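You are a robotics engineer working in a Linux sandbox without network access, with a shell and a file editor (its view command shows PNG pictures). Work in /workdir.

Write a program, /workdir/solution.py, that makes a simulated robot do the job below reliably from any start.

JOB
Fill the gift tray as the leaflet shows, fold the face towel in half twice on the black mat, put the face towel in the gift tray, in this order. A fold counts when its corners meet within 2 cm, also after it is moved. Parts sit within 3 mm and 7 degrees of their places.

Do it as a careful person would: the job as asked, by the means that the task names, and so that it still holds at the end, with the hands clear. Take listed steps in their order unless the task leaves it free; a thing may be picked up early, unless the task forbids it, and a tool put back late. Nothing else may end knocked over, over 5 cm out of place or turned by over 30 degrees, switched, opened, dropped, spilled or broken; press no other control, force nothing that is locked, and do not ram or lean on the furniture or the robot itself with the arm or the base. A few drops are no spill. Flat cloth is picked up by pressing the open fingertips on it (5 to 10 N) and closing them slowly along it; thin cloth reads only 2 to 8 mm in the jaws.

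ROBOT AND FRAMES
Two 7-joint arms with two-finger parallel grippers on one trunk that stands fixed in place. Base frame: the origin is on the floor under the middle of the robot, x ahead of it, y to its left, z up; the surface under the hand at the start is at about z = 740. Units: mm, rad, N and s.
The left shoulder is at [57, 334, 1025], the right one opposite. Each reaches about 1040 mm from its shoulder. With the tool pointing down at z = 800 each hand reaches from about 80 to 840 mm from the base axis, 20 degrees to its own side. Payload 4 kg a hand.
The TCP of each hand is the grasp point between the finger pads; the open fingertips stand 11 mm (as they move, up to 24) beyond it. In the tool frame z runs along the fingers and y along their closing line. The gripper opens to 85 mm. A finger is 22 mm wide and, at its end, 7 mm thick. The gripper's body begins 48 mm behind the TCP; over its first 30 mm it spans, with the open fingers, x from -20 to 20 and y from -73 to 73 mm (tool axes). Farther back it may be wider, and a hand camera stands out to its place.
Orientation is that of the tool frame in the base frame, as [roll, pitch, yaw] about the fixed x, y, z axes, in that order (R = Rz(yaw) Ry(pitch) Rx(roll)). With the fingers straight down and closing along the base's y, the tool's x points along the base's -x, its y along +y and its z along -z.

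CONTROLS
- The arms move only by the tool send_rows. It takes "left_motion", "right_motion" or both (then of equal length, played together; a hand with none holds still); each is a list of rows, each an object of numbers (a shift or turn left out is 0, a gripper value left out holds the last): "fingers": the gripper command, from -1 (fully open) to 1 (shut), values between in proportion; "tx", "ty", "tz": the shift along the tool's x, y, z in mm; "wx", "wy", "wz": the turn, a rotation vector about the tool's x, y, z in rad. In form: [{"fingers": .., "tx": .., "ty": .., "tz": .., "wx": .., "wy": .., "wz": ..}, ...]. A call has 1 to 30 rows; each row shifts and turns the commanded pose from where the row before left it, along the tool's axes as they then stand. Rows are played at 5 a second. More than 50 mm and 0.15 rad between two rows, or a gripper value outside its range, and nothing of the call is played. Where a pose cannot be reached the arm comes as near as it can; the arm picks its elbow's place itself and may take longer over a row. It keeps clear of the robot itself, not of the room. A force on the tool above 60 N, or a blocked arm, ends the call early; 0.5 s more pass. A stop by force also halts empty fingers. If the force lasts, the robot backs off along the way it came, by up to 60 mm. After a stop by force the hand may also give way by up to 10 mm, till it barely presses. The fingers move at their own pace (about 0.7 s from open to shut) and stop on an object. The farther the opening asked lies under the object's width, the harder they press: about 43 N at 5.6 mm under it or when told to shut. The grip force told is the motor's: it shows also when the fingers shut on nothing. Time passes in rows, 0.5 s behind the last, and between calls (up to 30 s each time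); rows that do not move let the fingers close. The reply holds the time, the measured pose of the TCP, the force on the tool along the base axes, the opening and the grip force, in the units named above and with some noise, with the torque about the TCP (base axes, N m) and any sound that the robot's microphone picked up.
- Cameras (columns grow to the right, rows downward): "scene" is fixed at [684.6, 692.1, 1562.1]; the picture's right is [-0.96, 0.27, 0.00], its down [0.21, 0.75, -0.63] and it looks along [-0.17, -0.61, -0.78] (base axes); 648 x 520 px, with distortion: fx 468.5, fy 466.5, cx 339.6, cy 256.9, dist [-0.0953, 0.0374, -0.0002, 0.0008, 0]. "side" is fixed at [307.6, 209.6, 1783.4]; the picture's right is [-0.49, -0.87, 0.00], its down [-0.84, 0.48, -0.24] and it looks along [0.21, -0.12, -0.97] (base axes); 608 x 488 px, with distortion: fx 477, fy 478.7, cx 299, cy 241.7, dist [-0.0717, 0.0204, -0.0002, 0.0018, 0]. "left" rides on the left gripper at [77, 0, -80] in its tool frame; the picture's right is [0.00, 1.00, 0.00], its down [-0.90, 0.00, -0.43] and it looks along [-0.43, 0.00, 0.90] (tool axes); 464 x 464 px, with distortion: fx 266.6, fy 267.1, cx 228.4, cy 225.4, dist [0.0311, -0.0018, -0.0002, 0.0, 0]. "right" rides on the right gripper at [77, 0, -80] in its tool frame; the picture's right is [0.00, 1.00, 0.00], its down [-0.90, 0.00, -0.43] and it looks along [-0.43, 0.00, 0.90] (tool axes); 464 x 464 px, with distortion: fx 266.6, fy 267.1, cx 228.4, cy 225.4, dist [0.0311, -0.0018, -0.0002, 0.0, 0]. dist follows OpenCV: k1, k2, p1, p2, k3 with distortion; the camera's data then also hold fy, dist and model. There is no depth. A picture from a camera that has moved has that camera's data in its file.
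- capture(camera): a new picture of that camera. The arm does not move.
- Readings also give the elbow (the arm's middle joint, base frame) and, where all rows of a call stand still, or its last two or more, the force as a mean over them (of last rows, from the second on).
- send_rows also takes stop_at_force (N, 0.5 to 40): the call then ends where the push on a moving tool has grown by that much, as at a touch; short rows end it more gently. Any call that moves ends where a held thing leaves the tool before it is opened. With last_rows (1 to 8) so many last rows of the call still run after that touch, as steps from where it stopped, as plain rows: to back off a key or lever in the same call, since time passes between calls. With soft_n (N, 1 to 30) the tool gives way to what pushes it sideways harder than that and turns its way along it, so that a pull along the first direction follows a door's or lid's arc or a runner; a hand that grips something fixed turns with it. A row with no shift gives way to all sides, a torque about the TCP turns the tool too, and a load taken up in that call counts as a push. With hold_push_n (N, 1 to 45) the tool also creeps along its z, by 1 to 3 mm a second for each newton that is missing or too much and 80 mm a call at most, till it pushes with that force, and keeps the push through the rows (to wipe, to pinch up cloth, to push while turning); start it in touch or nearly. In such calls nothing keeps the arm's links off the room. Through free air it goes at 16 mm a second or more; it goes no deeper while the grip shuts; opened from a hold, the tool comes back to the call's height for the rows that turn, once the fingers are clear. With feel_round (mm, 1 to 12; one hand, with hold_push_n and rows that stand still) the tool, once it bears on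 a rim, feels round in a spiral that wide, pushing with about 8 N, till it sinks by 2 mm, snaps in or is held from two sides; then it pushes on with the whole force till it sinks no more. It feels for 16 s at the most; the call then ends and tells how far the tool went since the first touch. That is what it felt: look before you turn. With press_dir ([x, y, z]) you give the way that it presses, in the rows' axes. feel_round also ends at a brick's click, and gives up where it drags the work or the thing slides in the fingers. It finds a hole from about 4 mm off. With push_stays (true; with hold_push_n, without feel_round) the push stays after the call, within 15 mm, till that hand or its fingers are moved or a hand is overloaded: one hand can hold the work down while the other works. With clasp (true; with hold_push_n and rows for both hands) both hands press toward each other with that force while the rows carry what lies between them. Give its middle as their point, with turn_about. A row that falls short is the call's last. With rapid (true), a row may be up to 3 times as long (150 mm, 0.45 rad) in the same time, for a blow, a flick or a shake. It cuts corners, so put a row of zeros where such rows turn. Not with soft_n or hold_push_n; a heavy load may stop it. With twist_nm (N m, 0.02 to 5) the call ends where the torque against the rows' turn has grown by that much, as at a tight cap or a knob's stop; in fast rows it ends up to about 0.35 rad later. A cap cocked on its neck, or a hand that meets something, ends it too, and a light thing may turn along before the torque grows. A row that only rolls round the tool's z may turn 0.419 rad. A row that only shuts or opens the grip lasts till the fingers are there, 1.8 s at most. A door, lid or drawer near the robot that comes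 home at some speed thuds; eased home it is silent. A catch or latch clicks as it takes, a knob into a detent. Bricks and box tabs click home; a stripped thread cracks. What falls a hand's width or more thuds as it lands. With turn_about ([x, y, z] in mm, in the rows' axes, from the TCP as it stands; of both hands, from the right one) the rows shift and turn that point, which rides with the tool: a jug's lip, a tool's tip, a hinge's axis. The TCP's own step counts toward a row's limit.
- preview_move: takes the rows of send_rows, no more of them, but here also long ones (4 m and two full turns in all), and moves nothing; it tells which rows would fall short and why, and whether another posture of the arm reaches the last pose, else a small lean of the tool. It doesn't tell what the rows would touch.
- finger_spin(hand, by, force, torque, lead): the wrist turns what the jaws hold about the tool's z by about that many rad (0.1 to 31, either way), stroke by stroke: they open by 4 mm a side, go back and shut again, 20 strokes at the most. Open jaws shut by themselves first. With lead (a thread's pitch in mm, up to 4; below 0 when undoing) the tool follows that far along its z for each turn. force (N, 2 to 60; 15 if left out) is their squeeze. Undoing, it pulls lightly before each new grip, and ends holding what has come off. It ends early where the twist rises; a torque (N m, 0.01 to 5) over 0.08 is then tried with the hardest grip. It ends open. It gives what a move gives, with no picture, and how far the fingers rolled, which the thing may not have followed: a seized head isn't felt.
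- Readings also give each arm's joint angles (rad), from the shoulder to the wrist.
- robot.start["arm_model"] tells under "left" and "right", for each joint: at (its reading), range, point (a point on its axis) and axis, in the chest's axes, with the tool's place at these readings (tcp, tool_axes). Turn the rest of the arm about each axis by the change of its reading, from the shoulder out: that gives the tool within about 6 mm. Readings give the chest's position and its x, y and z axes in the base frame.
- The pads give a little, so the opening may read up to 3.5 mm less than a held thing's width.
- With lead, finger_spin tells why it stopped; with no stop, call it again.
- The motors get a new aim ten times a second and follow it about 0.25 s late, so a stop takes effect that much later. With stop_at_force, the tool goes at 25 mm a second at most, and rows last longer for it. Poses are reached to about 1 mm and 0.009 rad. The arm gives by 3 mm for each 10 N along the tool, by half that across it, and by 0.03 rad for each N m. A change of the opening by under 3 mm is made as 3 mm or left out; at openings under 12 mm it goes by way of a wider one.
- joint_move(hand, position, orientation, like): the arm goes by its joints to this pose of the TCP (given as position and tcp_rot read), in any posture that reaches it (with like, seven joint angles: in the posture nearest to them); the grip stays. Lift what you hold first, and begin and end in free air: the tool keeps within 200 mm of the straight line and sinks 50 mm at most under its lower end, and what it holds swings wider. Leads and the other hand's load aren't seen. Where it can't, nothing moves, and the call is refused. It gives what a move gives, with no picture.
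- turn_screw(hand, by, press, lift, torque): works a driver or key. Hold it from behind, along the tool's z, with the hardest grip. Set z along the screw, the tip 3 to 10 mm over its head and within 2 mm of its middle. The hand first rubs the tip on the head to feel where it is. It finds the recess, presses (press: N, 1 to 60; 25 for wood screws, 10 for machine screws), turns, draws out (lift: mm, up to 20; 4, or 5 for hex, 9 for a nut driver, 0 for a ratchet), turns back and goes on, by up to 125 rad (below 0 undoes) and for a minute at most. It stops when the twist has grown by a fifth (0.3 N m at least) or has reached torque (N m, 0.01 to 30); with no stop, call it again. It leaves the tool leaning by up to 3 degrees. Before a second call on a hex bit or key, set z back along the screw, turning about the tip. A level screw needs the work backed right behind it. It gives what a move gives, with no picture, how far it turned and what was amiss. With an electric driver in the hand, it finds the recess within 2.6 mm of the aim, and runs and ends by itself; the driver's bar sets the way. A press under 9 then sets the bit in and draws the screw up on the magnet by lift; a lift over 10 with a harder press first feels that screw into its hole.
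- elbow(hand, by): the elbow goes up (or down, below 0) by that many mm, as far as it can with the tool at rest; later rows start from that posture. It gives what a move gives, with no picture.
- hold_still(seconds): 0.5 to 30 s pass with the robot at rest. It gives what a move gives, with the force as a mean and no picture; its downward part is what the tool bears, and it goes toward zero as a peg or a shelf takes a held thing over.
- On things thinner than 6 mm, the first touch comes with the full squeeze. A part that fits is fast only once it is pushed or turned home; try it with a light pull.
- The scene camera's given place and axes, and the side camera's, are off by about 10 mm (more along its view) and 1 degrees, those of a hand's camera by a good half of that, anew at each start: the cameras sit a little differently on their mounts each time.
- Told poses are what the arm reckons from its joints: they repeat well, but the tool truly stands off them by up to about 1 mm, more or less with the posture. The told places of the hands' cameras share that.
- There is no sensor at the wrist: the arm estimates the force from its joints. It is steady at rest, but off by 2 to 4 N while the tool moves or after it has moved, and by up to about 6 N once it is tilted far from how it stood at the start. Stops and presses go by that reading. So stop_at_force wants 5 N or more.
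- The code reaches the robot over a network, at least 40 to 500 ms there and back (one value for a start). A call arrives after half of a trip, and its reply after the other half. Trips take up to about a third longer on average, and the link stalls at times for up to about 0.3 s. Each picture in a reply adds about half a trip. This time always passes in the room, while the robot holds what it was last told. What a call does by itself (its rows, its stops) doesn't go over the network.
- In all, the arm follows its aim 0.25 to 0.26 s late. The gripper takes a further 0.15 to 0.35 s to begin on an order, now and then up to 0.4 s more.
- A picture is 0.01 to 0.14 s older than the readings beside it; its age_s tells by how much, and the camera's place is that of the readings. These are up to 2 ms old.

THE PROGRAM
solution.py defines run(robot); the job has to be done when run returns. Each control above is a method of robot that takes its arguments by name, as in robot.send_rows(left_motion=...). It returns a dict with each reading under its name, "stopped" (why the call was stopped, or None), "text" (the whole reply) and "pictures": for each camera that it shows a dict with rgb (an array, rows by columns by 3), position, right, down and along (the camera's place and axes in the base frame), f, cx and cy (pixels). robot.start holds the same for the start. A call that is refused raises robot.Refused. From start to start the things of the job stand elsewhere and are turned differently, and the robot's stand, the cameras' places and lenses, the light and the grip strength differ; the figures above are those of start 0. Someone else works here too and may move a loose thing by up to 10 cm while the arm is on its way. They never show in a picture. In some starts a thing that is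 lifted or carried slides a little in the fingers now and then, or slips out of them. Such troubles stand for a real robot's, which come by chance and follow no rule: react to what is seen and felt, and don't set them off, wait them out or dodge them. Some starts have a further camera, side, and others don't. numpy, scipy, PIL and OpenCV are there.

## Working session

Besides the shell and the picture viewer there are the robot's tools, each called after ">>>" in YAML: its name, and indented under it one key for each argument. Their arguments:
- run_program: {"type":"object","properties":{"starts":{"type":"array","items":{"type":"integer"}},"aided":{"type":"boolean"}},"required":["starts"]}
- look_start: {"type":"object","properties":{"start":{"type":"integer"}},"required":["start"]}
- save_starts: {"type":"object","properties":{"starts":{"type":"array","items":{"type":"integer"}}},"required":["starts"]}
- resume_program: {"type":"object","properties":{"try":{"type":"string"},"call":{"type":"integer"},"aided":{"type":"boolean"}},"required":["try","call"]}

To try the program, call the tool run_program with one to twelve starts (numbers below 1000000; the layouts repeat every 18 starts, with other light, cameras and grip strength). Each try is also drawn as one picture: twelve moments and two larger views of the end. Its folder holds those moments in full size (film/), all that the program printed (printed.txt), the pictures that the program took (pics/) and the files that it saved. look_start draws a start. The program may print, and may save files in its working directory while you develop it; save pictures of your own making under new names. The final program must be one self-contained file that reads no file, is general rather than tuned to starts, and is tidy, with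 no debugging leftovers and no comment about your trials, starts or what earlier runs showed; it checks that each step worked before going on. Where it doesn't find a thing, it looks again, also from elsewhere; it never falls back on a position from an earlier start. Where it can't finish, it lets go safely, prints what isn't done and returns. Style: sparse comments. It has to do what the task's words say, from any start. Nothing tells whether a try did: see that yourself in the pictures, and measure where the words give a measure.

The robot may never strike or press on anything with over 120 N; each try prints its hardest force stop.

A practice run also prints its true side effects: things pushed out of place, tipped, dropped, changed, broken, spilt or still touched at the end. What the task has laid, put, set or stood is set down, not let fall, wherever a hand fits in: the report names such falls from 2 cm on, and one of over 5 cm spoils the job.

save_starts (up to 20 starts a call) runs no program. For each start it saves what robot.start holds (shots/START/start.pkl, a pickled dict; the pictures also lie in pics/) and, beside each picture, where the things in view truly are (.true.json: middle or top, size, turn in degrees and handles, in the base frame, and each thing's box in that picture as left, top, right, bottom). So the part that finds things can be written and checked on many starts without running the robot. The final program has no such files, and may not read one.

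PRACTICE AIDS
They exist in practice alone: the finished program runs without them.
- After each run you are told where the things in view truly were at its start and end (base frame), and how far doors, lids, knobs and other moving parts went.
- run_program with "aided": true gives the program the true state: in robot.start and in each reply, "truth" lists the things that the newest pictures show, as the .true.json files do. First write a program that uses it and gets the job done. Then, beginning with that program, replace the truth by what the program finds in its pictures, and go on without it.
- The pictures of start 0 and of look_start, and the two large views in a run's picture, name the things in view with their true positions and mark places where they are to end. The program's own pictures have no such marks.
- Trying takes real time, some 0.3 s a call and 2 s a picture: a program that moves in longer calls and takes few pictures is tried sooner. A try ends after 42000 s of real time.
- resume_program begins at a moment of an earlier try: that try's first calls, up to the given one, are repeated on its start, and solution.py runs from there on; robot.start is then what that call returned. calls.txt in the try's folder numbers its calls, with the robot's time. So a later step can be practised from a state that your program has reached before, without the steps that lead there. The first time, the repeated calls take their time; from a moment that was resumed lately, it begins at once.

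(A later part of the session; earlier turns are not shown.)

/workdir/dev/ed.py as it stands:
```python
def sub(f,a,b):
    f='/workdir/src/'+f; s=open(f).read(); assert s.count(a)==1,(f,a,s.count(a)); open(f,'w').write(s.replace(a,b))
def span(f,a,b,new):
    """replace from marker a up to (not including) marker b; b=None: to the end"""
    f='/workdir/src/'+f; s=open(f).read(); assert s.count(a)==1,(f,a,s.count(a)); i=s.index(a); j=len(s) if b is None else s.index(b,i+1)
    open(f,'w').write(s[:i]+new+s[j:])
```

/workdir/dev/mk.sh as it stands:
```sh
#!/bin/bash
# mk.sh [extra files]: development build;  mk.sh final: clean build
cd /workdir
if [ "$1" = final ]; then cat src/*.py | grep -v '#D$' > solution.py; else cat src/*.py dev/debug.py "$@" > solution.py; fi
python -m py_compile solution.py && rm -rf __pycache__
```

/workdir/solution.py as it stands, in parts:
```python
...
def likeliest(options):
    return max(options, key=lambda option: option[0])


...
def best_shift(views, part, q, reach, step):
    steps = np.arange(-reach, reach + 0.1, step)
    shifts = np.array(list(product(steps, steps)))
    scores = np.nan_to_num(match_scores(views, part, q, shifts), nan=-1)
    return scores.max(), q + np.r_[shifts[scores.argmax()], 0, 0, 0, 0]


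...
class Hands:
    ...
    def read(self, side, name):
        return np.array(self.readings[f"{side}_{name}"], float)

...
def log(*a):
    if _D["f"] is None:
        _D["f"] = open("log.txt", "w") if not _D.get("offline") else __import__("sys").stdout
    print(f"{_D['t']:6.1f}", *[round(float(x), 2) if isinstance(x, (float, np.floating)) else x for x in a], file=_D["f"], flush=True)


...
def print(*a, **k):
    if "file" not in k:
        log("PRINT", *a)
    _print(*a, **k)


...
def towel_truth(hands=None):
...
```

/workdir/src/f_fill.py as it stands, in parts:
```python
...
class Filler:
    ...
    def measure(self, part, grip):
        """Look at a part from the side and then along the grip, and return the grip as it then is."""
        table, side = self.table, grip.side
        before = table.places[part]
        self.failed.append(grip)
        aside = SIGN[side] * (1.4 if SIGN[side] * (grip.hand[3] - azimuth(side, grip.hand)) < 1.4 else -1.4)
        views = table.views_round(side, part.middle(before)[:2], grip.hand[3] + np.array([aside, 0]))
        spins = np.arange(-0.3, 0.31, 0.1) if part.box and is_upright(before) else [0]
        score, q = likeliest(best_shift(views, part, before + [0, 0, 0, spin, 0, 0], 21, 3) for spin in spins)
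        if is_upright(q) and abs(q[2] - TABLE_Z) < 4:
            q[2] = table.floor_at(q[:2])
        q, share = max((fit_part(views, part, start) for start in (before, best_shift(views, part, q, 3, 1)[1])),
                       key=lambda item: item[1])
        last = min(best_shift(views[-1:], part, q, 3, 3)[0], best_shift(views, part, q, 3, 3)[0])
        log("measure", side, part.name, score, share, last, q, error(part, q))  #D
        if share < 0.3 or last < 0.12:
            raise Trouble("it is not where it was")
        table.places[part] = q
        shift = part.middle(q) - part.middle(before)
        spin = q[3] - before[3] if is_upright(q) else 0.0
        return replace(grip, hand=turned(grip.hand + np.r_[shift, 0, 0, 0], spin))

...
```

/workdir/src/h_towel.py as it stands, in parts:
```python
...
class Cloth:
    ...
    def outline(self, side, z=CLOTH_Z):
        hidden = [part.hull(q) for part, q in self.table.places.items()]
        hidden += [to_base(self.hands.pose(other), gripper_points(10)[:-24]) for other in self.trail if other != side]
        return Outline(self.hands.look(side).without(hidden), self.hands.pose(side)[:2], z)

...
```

```bash
cd /workdir && cat src/i_fold.py | grep -v '#D$'; sed -n '100,$p' src/b_view.py | grep -v '#D$'
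```

```text
# ---------------------------------------------------------------- folding the towel

HELD_WIDTH = {"left": 130.0, "right": 125.5}    # folded once, as each hand sees it while it holds the edge
LEAD = 11.0         # of the upper layer in the first fold: half of what the inner layers gain in the second
UNROLL = 41.0       # how far beyond the fingers a held edge comes to lie
PINCH_LINE = 52.0   # of the second fold's pinch, from the open side
STACK_LINE = 38.0   # of the pinch that carries the folded towel, from the open side
# After each fold, the lengths and widths that the towel has if its corners meet.
FOLDED_SIZE = {1: ((345, 374), (117, 130)), 2: ((158, 192), (118, 137))}
CORNER_GAP = 19.0   # at most, between corners that meet
FULL_GRIP = 10.5    # the least opening of jaws that have all four layers


def arc(start, end, height):
    return [raised(start + (end - start) * (1 - np.cos(angle)) / 2, height * np.sin(angle))
            for angle in np.linspace(0.5, PI, 8)]


class Folder:
    def __init__(self, table):
        self.table, self.hands, self.cloth = table, table.hands, Cloth(table)
        self.spreader = Spreader(self.cloth)
        self.folds, self.place, self.regripped = 0, None, False
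        self.margin = 3.0   # kept at first for what the pictures do not show

    def finish(self):
        self.table.cloth = np.zeros((0, 2))
        for _ in range(70):
            try:
                if self.advance():
                    return
            except SETBACKS as trouble:
                print("face towel:", trouble)
                self.cloth.withdraw()
        raise Trouble("the face towel does not come to lie folded in the tray")

    def advance(self):
        """Take the towel one step on. True once it lies folded in the tray."""
        if self.folds != 1:
            with suppress(Unseen):      # the towel may hide the tray
                self.table.find_tray_again()
        if self.folds == 0:
            return self.first_fold(self.spreader.spread())
        if self.folds == 1:
            strip = self.inspect("left")
            ends = [strip.stack((0, sense), (1, 0)) for sense in (1, -1)]
            self.expect(all(self.cloth.corner_gap("left", end, 2) < CORNER_GAP for end in ends))
            return self.second_fold(*ends)
        packet, bay = self.inspect("right"), self.bay()
        if box_gap(self.table.tray, TRAY_SIZE, packet.centre) > 0:
            stack = packet.stack((0, 1), (1, 0))
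            self.expect(self.cloth.corner_gap("right", stack, 4) < CORNER_GAP)
            return self.put_in_tray(stack)
        self.expect(box_gap(bay, BAY_SIZE, packet.points).max() < 12, "it hangs over the tray's rim")
        gap = self.cloth.corner_gap("right", packet.stack(heading(bay[3]), heading(bay[3] - PI / 2)), 4, True)
        margin, self.margin = self.margin, 0.75 * self.margin
        self.expect(gap < CORNER_GAP - margin)
        return True

    def expect(self, condition, complaint="its corners do not meet"):
        """The folding starts anew unless the condition holds."""
        if not condition:
            self.folds = 0
            raise Trouble(complaint)

    def bay(self):
        return np.r_[to_base(self.table.tray, (BAY_X, 0, -BAY_DEPTH)), self.table.tray[3:]]

    def inspect(self, side):
        """The towel's outline, if it is as it should be after the folds made so far."""
        folds, self.folds = self.folds, 0
        for _ in range(2):
            outline = self.cloth.overview(self.place + (40, 0), 1010, 742 + 8 * folds, side)
            near, self.place = norm(outline.centre - self.place) < 40, outline.centre
            if near and outline.seen.all():
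                break
        ways, size = outline.axes()
        short, long = ways[np.argsort(size)]
        length = outline.width(outline.centre, long)
        widths = [outline.width(outline.centre + end * (length / 2 - 35) * long, short) for end in (-1, 1)]
        (shortest, longest), (narrowest, widest) = FOLDED_SIZE[folds]
        self.expect(shortest < length < longest and all(narrowest < width < widest for width in widths)
                    and outline.area > 0.87 * np.prod(size))
        self.folds = folds
        return outline

    def creep(self, sides, back, miss_of):
        """Bring the held edge on until it is where it belongs, or comes no nearer."""
        misses = np.nan_to_num([miss_of(side) for side in sides])
        for _ in range(3):
            if misses.max() < 3.5:
                return
            here = {side: self.hands.pose(side) for side in sides}
            there = {side: shifted(here[side], -miss * back) for side, miss in zip(sides, np.clip(misses, 0, 30))}
            self.cloth.sweep([{side: raised((here[side] + there[side]) / 2, 16) for side in sides}, there], 8)
            seen = np.array([miss_of(side) for side in sides])
            misses = np.where(np.isnan(seen), misses / 2, seen * (seen < 0.7 * misses))

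    def first_fold(self, outline):
        """Bring the far corners onto the near ones."""
        cloth, hands = self.cloth, self.hands
        (back, left), _ = outline.axes()
        corners = [outline.corner_near(xy, 22) for xy in outline.box()]
        skew = np.dot((-0.5, 0.5, 0.5, -0.5), [corner.place for corner in corners])     # of the far side from the near
        for side, corner in zip(SIDES, (corners[2], corners[1])):
            cloth.take_corner(side, corner, -SIGN[side] * left)
        left = unit(hands.pose("left")[:2] - hands.pose("right")[:2])
        back = -across(left)
        taut = {side: shifted(at_height(hands.pose(side), PINCH_Z + 13), 10 * back) for side in SIDES}
        cloth.move(taut, 8)
        way = (UNROLL + 42 - TOWEL_SHORT) * back - (LEAD + skew @ left / 2) * left
        cloth.move({side: arc(q, shifted(q, way), 78) for side, q in taut.items()}, 15)

        def miss(side):
            line = hands.pose(side)[:2] - 18 * SIGN[side] * left
            return 2 * (cloth.outline(side, self.table.floor_at(line) + 4).width(line, back) - HELD_WIDTH[side])

        self.creep(SIDES, back, miss)
        self.folds, self.place = 1, (hands.pose("left")[:2] + hands.pose("right")[:2]) / 2 + 25 * back
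        cloth.release(*SIDES)

    def second_fold(self, right_end, left_end):
        """Bring the left end onto the right one."""
        cloth, hands = self.cloth, self.hands
        lower, upper, (left, back) = right_end.place, left_end.place, right_end.ways
        cloth.pinch("left", Pinch(upper + PINCH_LINE * back - 16 * left, -back, 44.0, 2, -0.1 * left))

        # Drawing it a little to the left leaves room for a hand between it and the gifts.
        room = min(part.gap(q, flat(lower + 40 * back + 14 * left, q[2] + 20)) for part, q in self.table.places.items())
        pull = np.clip(80 - room, 4, 30) * left
        start, lower = shifted(raised(hands.pose("left"), 8), pull), lower + 14 * left + pull

        def path():
            return arc(start, pose(lower + PINCH_LINE * back + (UNROLL + 12) * left, PINCH_Z + 26, start[3]), 108)

        def miss(side):
            return cloth.outline(side, 749).reach(hands.pose(side)[:2] - 20 * heading(start[3]), -left) - UNROLL - 4

        self.folds = 0
        cloth.move({"left": [start] + path()[:5]}, 18)
        lower = cloth.outline("left").square_corner(lower, (-left, -back))
        cloth.move({"left": path()[5:]}, 15)
        self.creep(["left"], left, miss)
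        self.folds, self.place = 2, hands.pose("left")[:2] + 50 * left + 12 * back
        cloth.release("left", towards=-left)

    def over_bay(self, turn, ahead=0.0, height=0.0, tilt=0.0):
        """The right hand's pose over where the towel's corners are to lie, turned by `turn` from the tray."""
        bay = self.bay()
        way = bay[3] - 0.084
        place = to_base(bay, (STACK_OPENING / 2 - 75, 60 - STACK_LINE, height + 32))
        return pose(place[:2] + ahead * heading(way), place[2], easy_yaw("right", bay, way + turn), tilt * heading(way))

    def put_in_tray(self, stack):
        """Take the towel by its four corners and lay it in the bay, the closed end towards the gifts."""
        cloth, hands, table = self.cloth, self.hands, self.table
        left, back = stack.ways
        place = stack.place + STACK_LINE * back + (STACK_OPENING / 2 - 8) * left
        pinch = Pinch(place, -back, STACK_OPENING, layers=4, tilt=0.23 * left, push=10)

        def awkward(q):
            laid = self.over_bay(q[3] - angle_of(left))
            roll = abs(laid[3] - azimuth("right", laid) + np.mean(WRIST_TURN))
            return 100 * max(roll - 2.3, 0) + max(8 - table.border_gap(to_base(laid, gripper_points(60))).min(), 0)

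        q = cheapest((cost + awkward(q), q) for cost, q in cloth.pinch_poses("right", pinch))[1]
        self.folds, turn = 0, q[3] - angle_of(left)
        cloth.pinch("right", pinch, q)
        start = hands.pose("right")
        cloth.move({"right": raised(start, 30)}, 8)
        self.regripped = hands.width("right") < FULL_GRIP and not self.regripped
        if self.regripped:
            cloth.move({"right": raised(start, 4)}, 8)
            cloth.release_stack("right", left)
            self.folds = 2
            return
        cloth.move({"right": [shifted(raised(start, 136 * np.sin(angle)), 95 * (1 - np.cos(angle)) * left)
                              for angle in (0.4, 0.8, 1.2)] + [shifted(raised(start, 260), 110 * left)]}, 20)
        for stop in ((110, 260, 0.2), (30, 300), (-50, 300)):
            cloth.move({"right": self.over_bay(turn, *stop)}, 25, slack=80)
            if table.follow_tray([cloth.look_past("right")], least_share=0.48):
                break
        else:
            raise Trouble("the tray is not where it was")
        way = ((110, 260, 0.2), (134, 158, 0.2), (95, 124, 0.2), (52, 82, 0.2), (14, 40, 0.05), (0, 18, 0.05))
        cloth.move({"right": [self.over_bay(turn, *stop) for stop in way]}, 14)
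        cloth.move({"right": self.over_bay(turn, 0, -12, 0.05)}, 4, stop_at_force=5)
        cloth.release_stack("right", heading(self.bay()[3]))
        self.folds, self.place = 2, self.bay()[:2]
        for view in views:
            uv = view.project(flat(self.xy, z))
            seen = sample(view.clear, uv) > 0.99
            total, count = total + sample(image_of(view), uv) * seen, count + seen
        return (total / np.maximum(count, 1)).astype(np.float32), count > 0

    def cells(self, xy):
        return (np.asarray(xy, float) - self.low) / self.cell


def white_balance(view):
    """The gains for red, green and blue that make the table's grey neutral."""
    points = flat(Grid((200, -380), (750, 380), 6).xy.reshape(-1, 2), TABLE_Z)
    pixels = sample(view.rgb, view.project(points))[view.sees(points)]
    gain = np.ones(3)
    for limit in (0.36, 0.16, 0.1):
        tinted = pixels * gain
        grey = pixels[(np.ptp(tinted, axis=1) < limit * tinted.max(1)) & (pixels.max(1) < 0.97)]
        if len(grey) > 200:
            grey = grey[grey.max(1) > 0.6 * np.percentile(grey.max(1), 90)]
            gain = np.median(grey.mean(1, keepdims=True) / grey, axis=0)
    return gain


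def find_rectangle(grid, likeness, size, yaws):
    """Best (score, place, yaw) of a rectangle that is like the thing inside and unlike it round about."""
    span = np.arange(-(n := int(np.hypot(*size) / 2 / grid.cell) + 6), n + 1) * grid.cell
    offsets = np.stack(np.meshgrid(span, span), -1)
    best = (-np.inf, None, None)
    for yaw in yaws:
        gap = box_gap(pose((0, 0), 0, yaw), size, offsets)
        inside, rim, ring = gap < 0, (gap < 0) & (gap > -25), (gap > 3) & (gap < 25)
        kernel = (inside / inside.sum() + rim / rim.sum() - ring / ring.sum()) / 3
        score = cv2.filter2D(likeness, -1, kernel.astype(np.float32), borderType=cv2.BORDER_CONSTANT)
        at = np.unravel_index(score.argmax(), score.shape)
        if score[at] > best[0]:
            best = (float(score[at]), grid.xy[at], yaw)
    return best


def find_edges(view, image, points, tangents, outward, reach):
    """Where `image` rises most in the outward direction near each outline point.

    Returns the places in the picture, the normals there and the strength of each edge, NaN if it is hidden.
    """
    uv = view.project(points)
    normal = unit(across(view.project(points + tangents) - uv))
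    normal *= np.sign(np.sum(normal * (view.project(points + outward) - uv), 1))[:, None]
    steps = np.arange(-reach - 1.5, reach + 1.6, 0.5)
    line = uv[:, None] + normal[:, None] * steps[:, None]
    profile = sum(sample(image, line + side * across(normal)[:, None]) for side in (-1, 0, 1)) / 3
    rise = profile[:, 4:] - profile[:, :-4]
    rise = norm(rise) if rise.ndim == 3 else rise
    index = np.argmax(rise[:, 1:-1] * (1 - 0.4 * (steps[3:-3] / reach) ** 2), 1) + 1
    before, peak, after = (rise[np.arange(len(uv)), index + k] for k in (-1, 0, 1))
    shift = np.clip((after - before) / np.maximum(2 * (2 * peak - before - after), 1e-6), -1, 1)
    strength = np.where(sample(view.clear, line).min(1) > 0.99, peak * (peak >= np.maximum(before, after)), np.nan)
    return uv + normal * (steps[index + 2] + shift / 2)[:, None], normal, strength


def fit_outline(views, outline, start, spread, reaches, mount_spread=None):
    """Move a thing's pose until its outline lies on the pictures' edges.

    outline(view, pose) yields (image, points, tangents, outward), the vectors in the thing's frame.
    With mount_spread the camera's mount is fitted too. Returns the pose and the share of the
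    visible outline that lies on an edge.
    """
    mount = views[0].mount
    free = 6 if mount_spread is None else 12
    prior = np.r_[start, mount][:free]
    scale = np.r_[spread, () if mount_spread is None else mount_spread]
    state, visible = np.zeros(free), 0

    def apply(x):
        values = prior + x * scale
        if free > 6:
            mount[:] = values[6:]
        return values[:6]

    def misses(x):
        q = apply(x)
        return np.concatenate([np.sum((view.project(to_base(q, points)) - edge) * normal, 1)
                               for view, points, edge, normal, _ in matches])

    for reach in reaches:
        q, matches, visible = apply(state), [], 0
        turn = turn_of(q)
        for view in views:
            for image, points, tangents, outward in outline(view, q):
                if not len(points):
                    continue
                placed = to_base(q, points)
                edge, normal, strength = find_edges(view, image, placed, tangents @ turn.T,
                                                    outward @ turn.T, reach)
                found = strength > 0.025
                visible += np.isfinite(strength).sum()
                matches.append((view, points[found], edge[found], normal[found], strength[found]))
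        if sum(len(match[1]) for match in matches) < 12:
            return apply(np.zeros(free)), 0.0
        weight = np.sqrt(np.minimum(np.concatenate([match[4] for match in matches]) / 0.1, 1))
        soft = reach / 4

        def cost(x):
            miss = misses(x) / soft
            return np.r_[weight * soft * np.sign(miss) * np.sqrt(np.log1p(miss ** 2)), x * 0.7]

        state = least_squares(cost, state, method="lm", max_nfev=8 * free).x
    return apply(state), float(np.sum(np.abs(misses(state)) < 1.2) / max(visible, 1))
```

```bash
cd /workdir && cat /tmp/st.txt; grep -n -B2 -A2 '#D$' src/h_towel.py | sed -n 1,30p | cut -c1-160
```

```text
56-        self.hands.travel({side: goal}, OVER_Z, {side: OPEN}, 80)
57-        outline = self.outline(side, z)
58:        log("overview", outline.area, outline.box().round().astype(int).tolist(), outline.corners()[:5], towel_truth())  #D
59-        return outline
60-
--
90-                     for way, other in permutations(stack.ways[::-1])]
91-            corners.append(stack.tips(views, floor + 4))
92:        log("STACK", layers, _json.dumps([stack.place.tolist(), stack.ways.tolist(), float(floor), len(corners)]), "est", diameter_of(np.vstack(corners)))  #
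93-        return diameter_of(np.vstack(corners))
94-
--
115-        if not hands.move({side: raised(q, -14)}, step=4, stop_at_force=5):
116-            raise Trouble("the fingers found no towel")
117:        touch = hands.pose(side)  #D
118-        insist(self.gather, side, pinch)
119:        log("   pinch", side, touch[:3], touch[4:], hands.pose(side)[2], "w", hands.width(side), hands.read(side, "grip_force"), "gap", self.table.gap(to_ba
120-        if hands.width(side) < 1.5:
121-            raise Trouble("the fingers did not get hold of the towel")
--
145-        self.hands.travel({side: at_height(q, 880)}, 880, {side: OPEN})
146-        close = self.outline(side).corner_near(corner.place, 35)
147:        log("corner", side, corner, close, corner_truth(close or corner))  #D
148-        if close is None:
149-            raise Trouble("the towel's corner is not where it was")
--
193-        hands = self.hands
194-        hands.play({side: [hands.pose(side)] * 7}, hold_push_n=7)
195:        log("   pressed", hands.pose(side), hands.width(side), hands.read(side, "ft_force"))  #D
196-        del self.trail[side]
```

```bash
cd /workdir && cat > /tmp/e.py <<'EOF'
exec(open('/workdir/dev/ed.py').read())
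sub('h_towel.py','''        outline = self.outline(side, z)
        log("overview"''','''        outline = self.outline(side, z)  #D
        log("overview"''')
sub('h_towel.py','''towel_truth())  #D
        return outline

    def find''','''towel_truth())  #D
        return outline  #D
        return self.outline(side, z)

    def find''')
EOF
python /tmp/e.py; dev/mk.sh final; cat > dev/lint.py <<'EOF'
import ast,builtins,re,collections
s=open('/workdir/solution.py').read(); t=ast.parse(s)
print('lines',s.count('\n'),'long',[i+1 for i,l in enumerate(s.split('\n')) if len(l)>120])
words=collections.Counter(re.findall(r'\w+',s))
defs={n.name for n in ast.walk(t) if isinstance(n,(ast.FunctionDef,ast.ClassDef))}|{n.id for n in ast.walk(t) if isinstance(n,ast.Name) and isinstance(n.ctx,ast.Store)}|{a.arg for a in ast.walk(t) if isinstance(a,ast.arg)}|{(a.asname or a.name) for n in ast.walk(t) if isinstance(n,(ast.Import,ast.ImportFrom)) for a in n.names}|{n.name for n in ast.walk(t) if isinstance(n,ast.ExceptHandler)}
print('once',[d for d in defs if words[d]==1])
print('undefined',{n.id for n in ast.walk(t) if isinstance(n,ast.Name) and n.id not in defs and not hasattr(builtins,n.id)})
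for f in ast.walk(t):
    if isinstance(f,ast.FunctionDef):
        st={n.id for n in ast.walk(f) if isinstance(n,ast.Name) and isinstance(n.ctx,ast.Store)}|{a.arg for a in f.args.args}
        ld={n.id for n in ast.walk(f) if isinstance(n,ast.Name) and isinstance(n.ctx,ast.Load)}
        if st-ld-{'_','self'}: print('unused',f.name,st-ld-{'_','self'})
import symtable
def walk(tb):
    for sy in tb.get_symbols():
        if sy.is_global() and sy.is_referenced() and sy.get_name() not in G and not hasattr(builtins,sy.get_name()): print('GLOBAL?',tb.get_name(),sy.get_name())
    for c in tb.get_children(): walk(c)
top=symtable.symtable(s,'s','exec'); G={x.get_name() for x in top.get_symbols() if x.is_assigned() or x.is_imported() or x.is_namespace()}; walk(top)
EOF
python dev/lint.py; sleep 200; cat /tmp/st.txt
```

```text
lines 2272 long []
once []
undefined set()
unused measure {'score'}
045_start154 465.8 lip balm 0.83 err [ 0.   0.4 -0.2] tilt 90 tilt 89 14.2s
045_start154 744.2 wrapped soap 0.82 err [-0.3  0.6  0.2] tilt 90 dyaw 0.2 tilt 85 15.7s
045_start154 1092.9 roll-on perfume 0.56 err [0.  0.7 4.3] tilt 0 tilt 1 24.1s
045_start157 174.4 face cream jar 0.73 err [-0.6 -0.6 -0.5] tilt 0 tilt 1 15.1s
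045_start157 378.3 lip balm 0.56 err [ 0.4  0.1 -0.2] tilt 90 tilt 90 33.1s
045_start157 633.3 lip balm 0.66 err [0.4 0.2 0.1] tilt 90 tilt 88 15.0s
045_start157 1041.4 wrapped soap 0.62 err [ 0.6 -1.3 -1. ] tilt 90 dyaw 44.5 tilt 89 14.6s
045_start157 1098.4 wrapped soap 0.63 err [-0.6 -1.1 -1. ] tilt 90 dyaw 46.7 tilt 90 14.2s
045_start157 1497.0 roll-on perfume 0.67 err [-0.4 -0.5 -0.2] tilt 90 tilt 89 15.1s
```

```bash
cd /workdir && cat > /tmp/e.py <<'EOF'
exec(open('/workdir/dev/ed.py').read())
sub('f_fill.py','score, q = likeliest(best_shift(views, part, before + [0, 0, 0, spin, 0, 0], 21, 3) for spin in spins)','q = likeliest(best_shift(views, part, before + [0, 0, 0, spin, 0, 0], 21, 3) for spin in spins)[1]')
sub('f_fill.py','log("measure", side, part.name, score, share','log("measure", side, part.name, 0, share')
EOF
python /tmp/e.py; dev/mk.sh final; python dev/lint.py; mkdir -p keep; cp solution.py keep/final_048.py
```

```text
lines 2272 long []
once []
undefined set()
```

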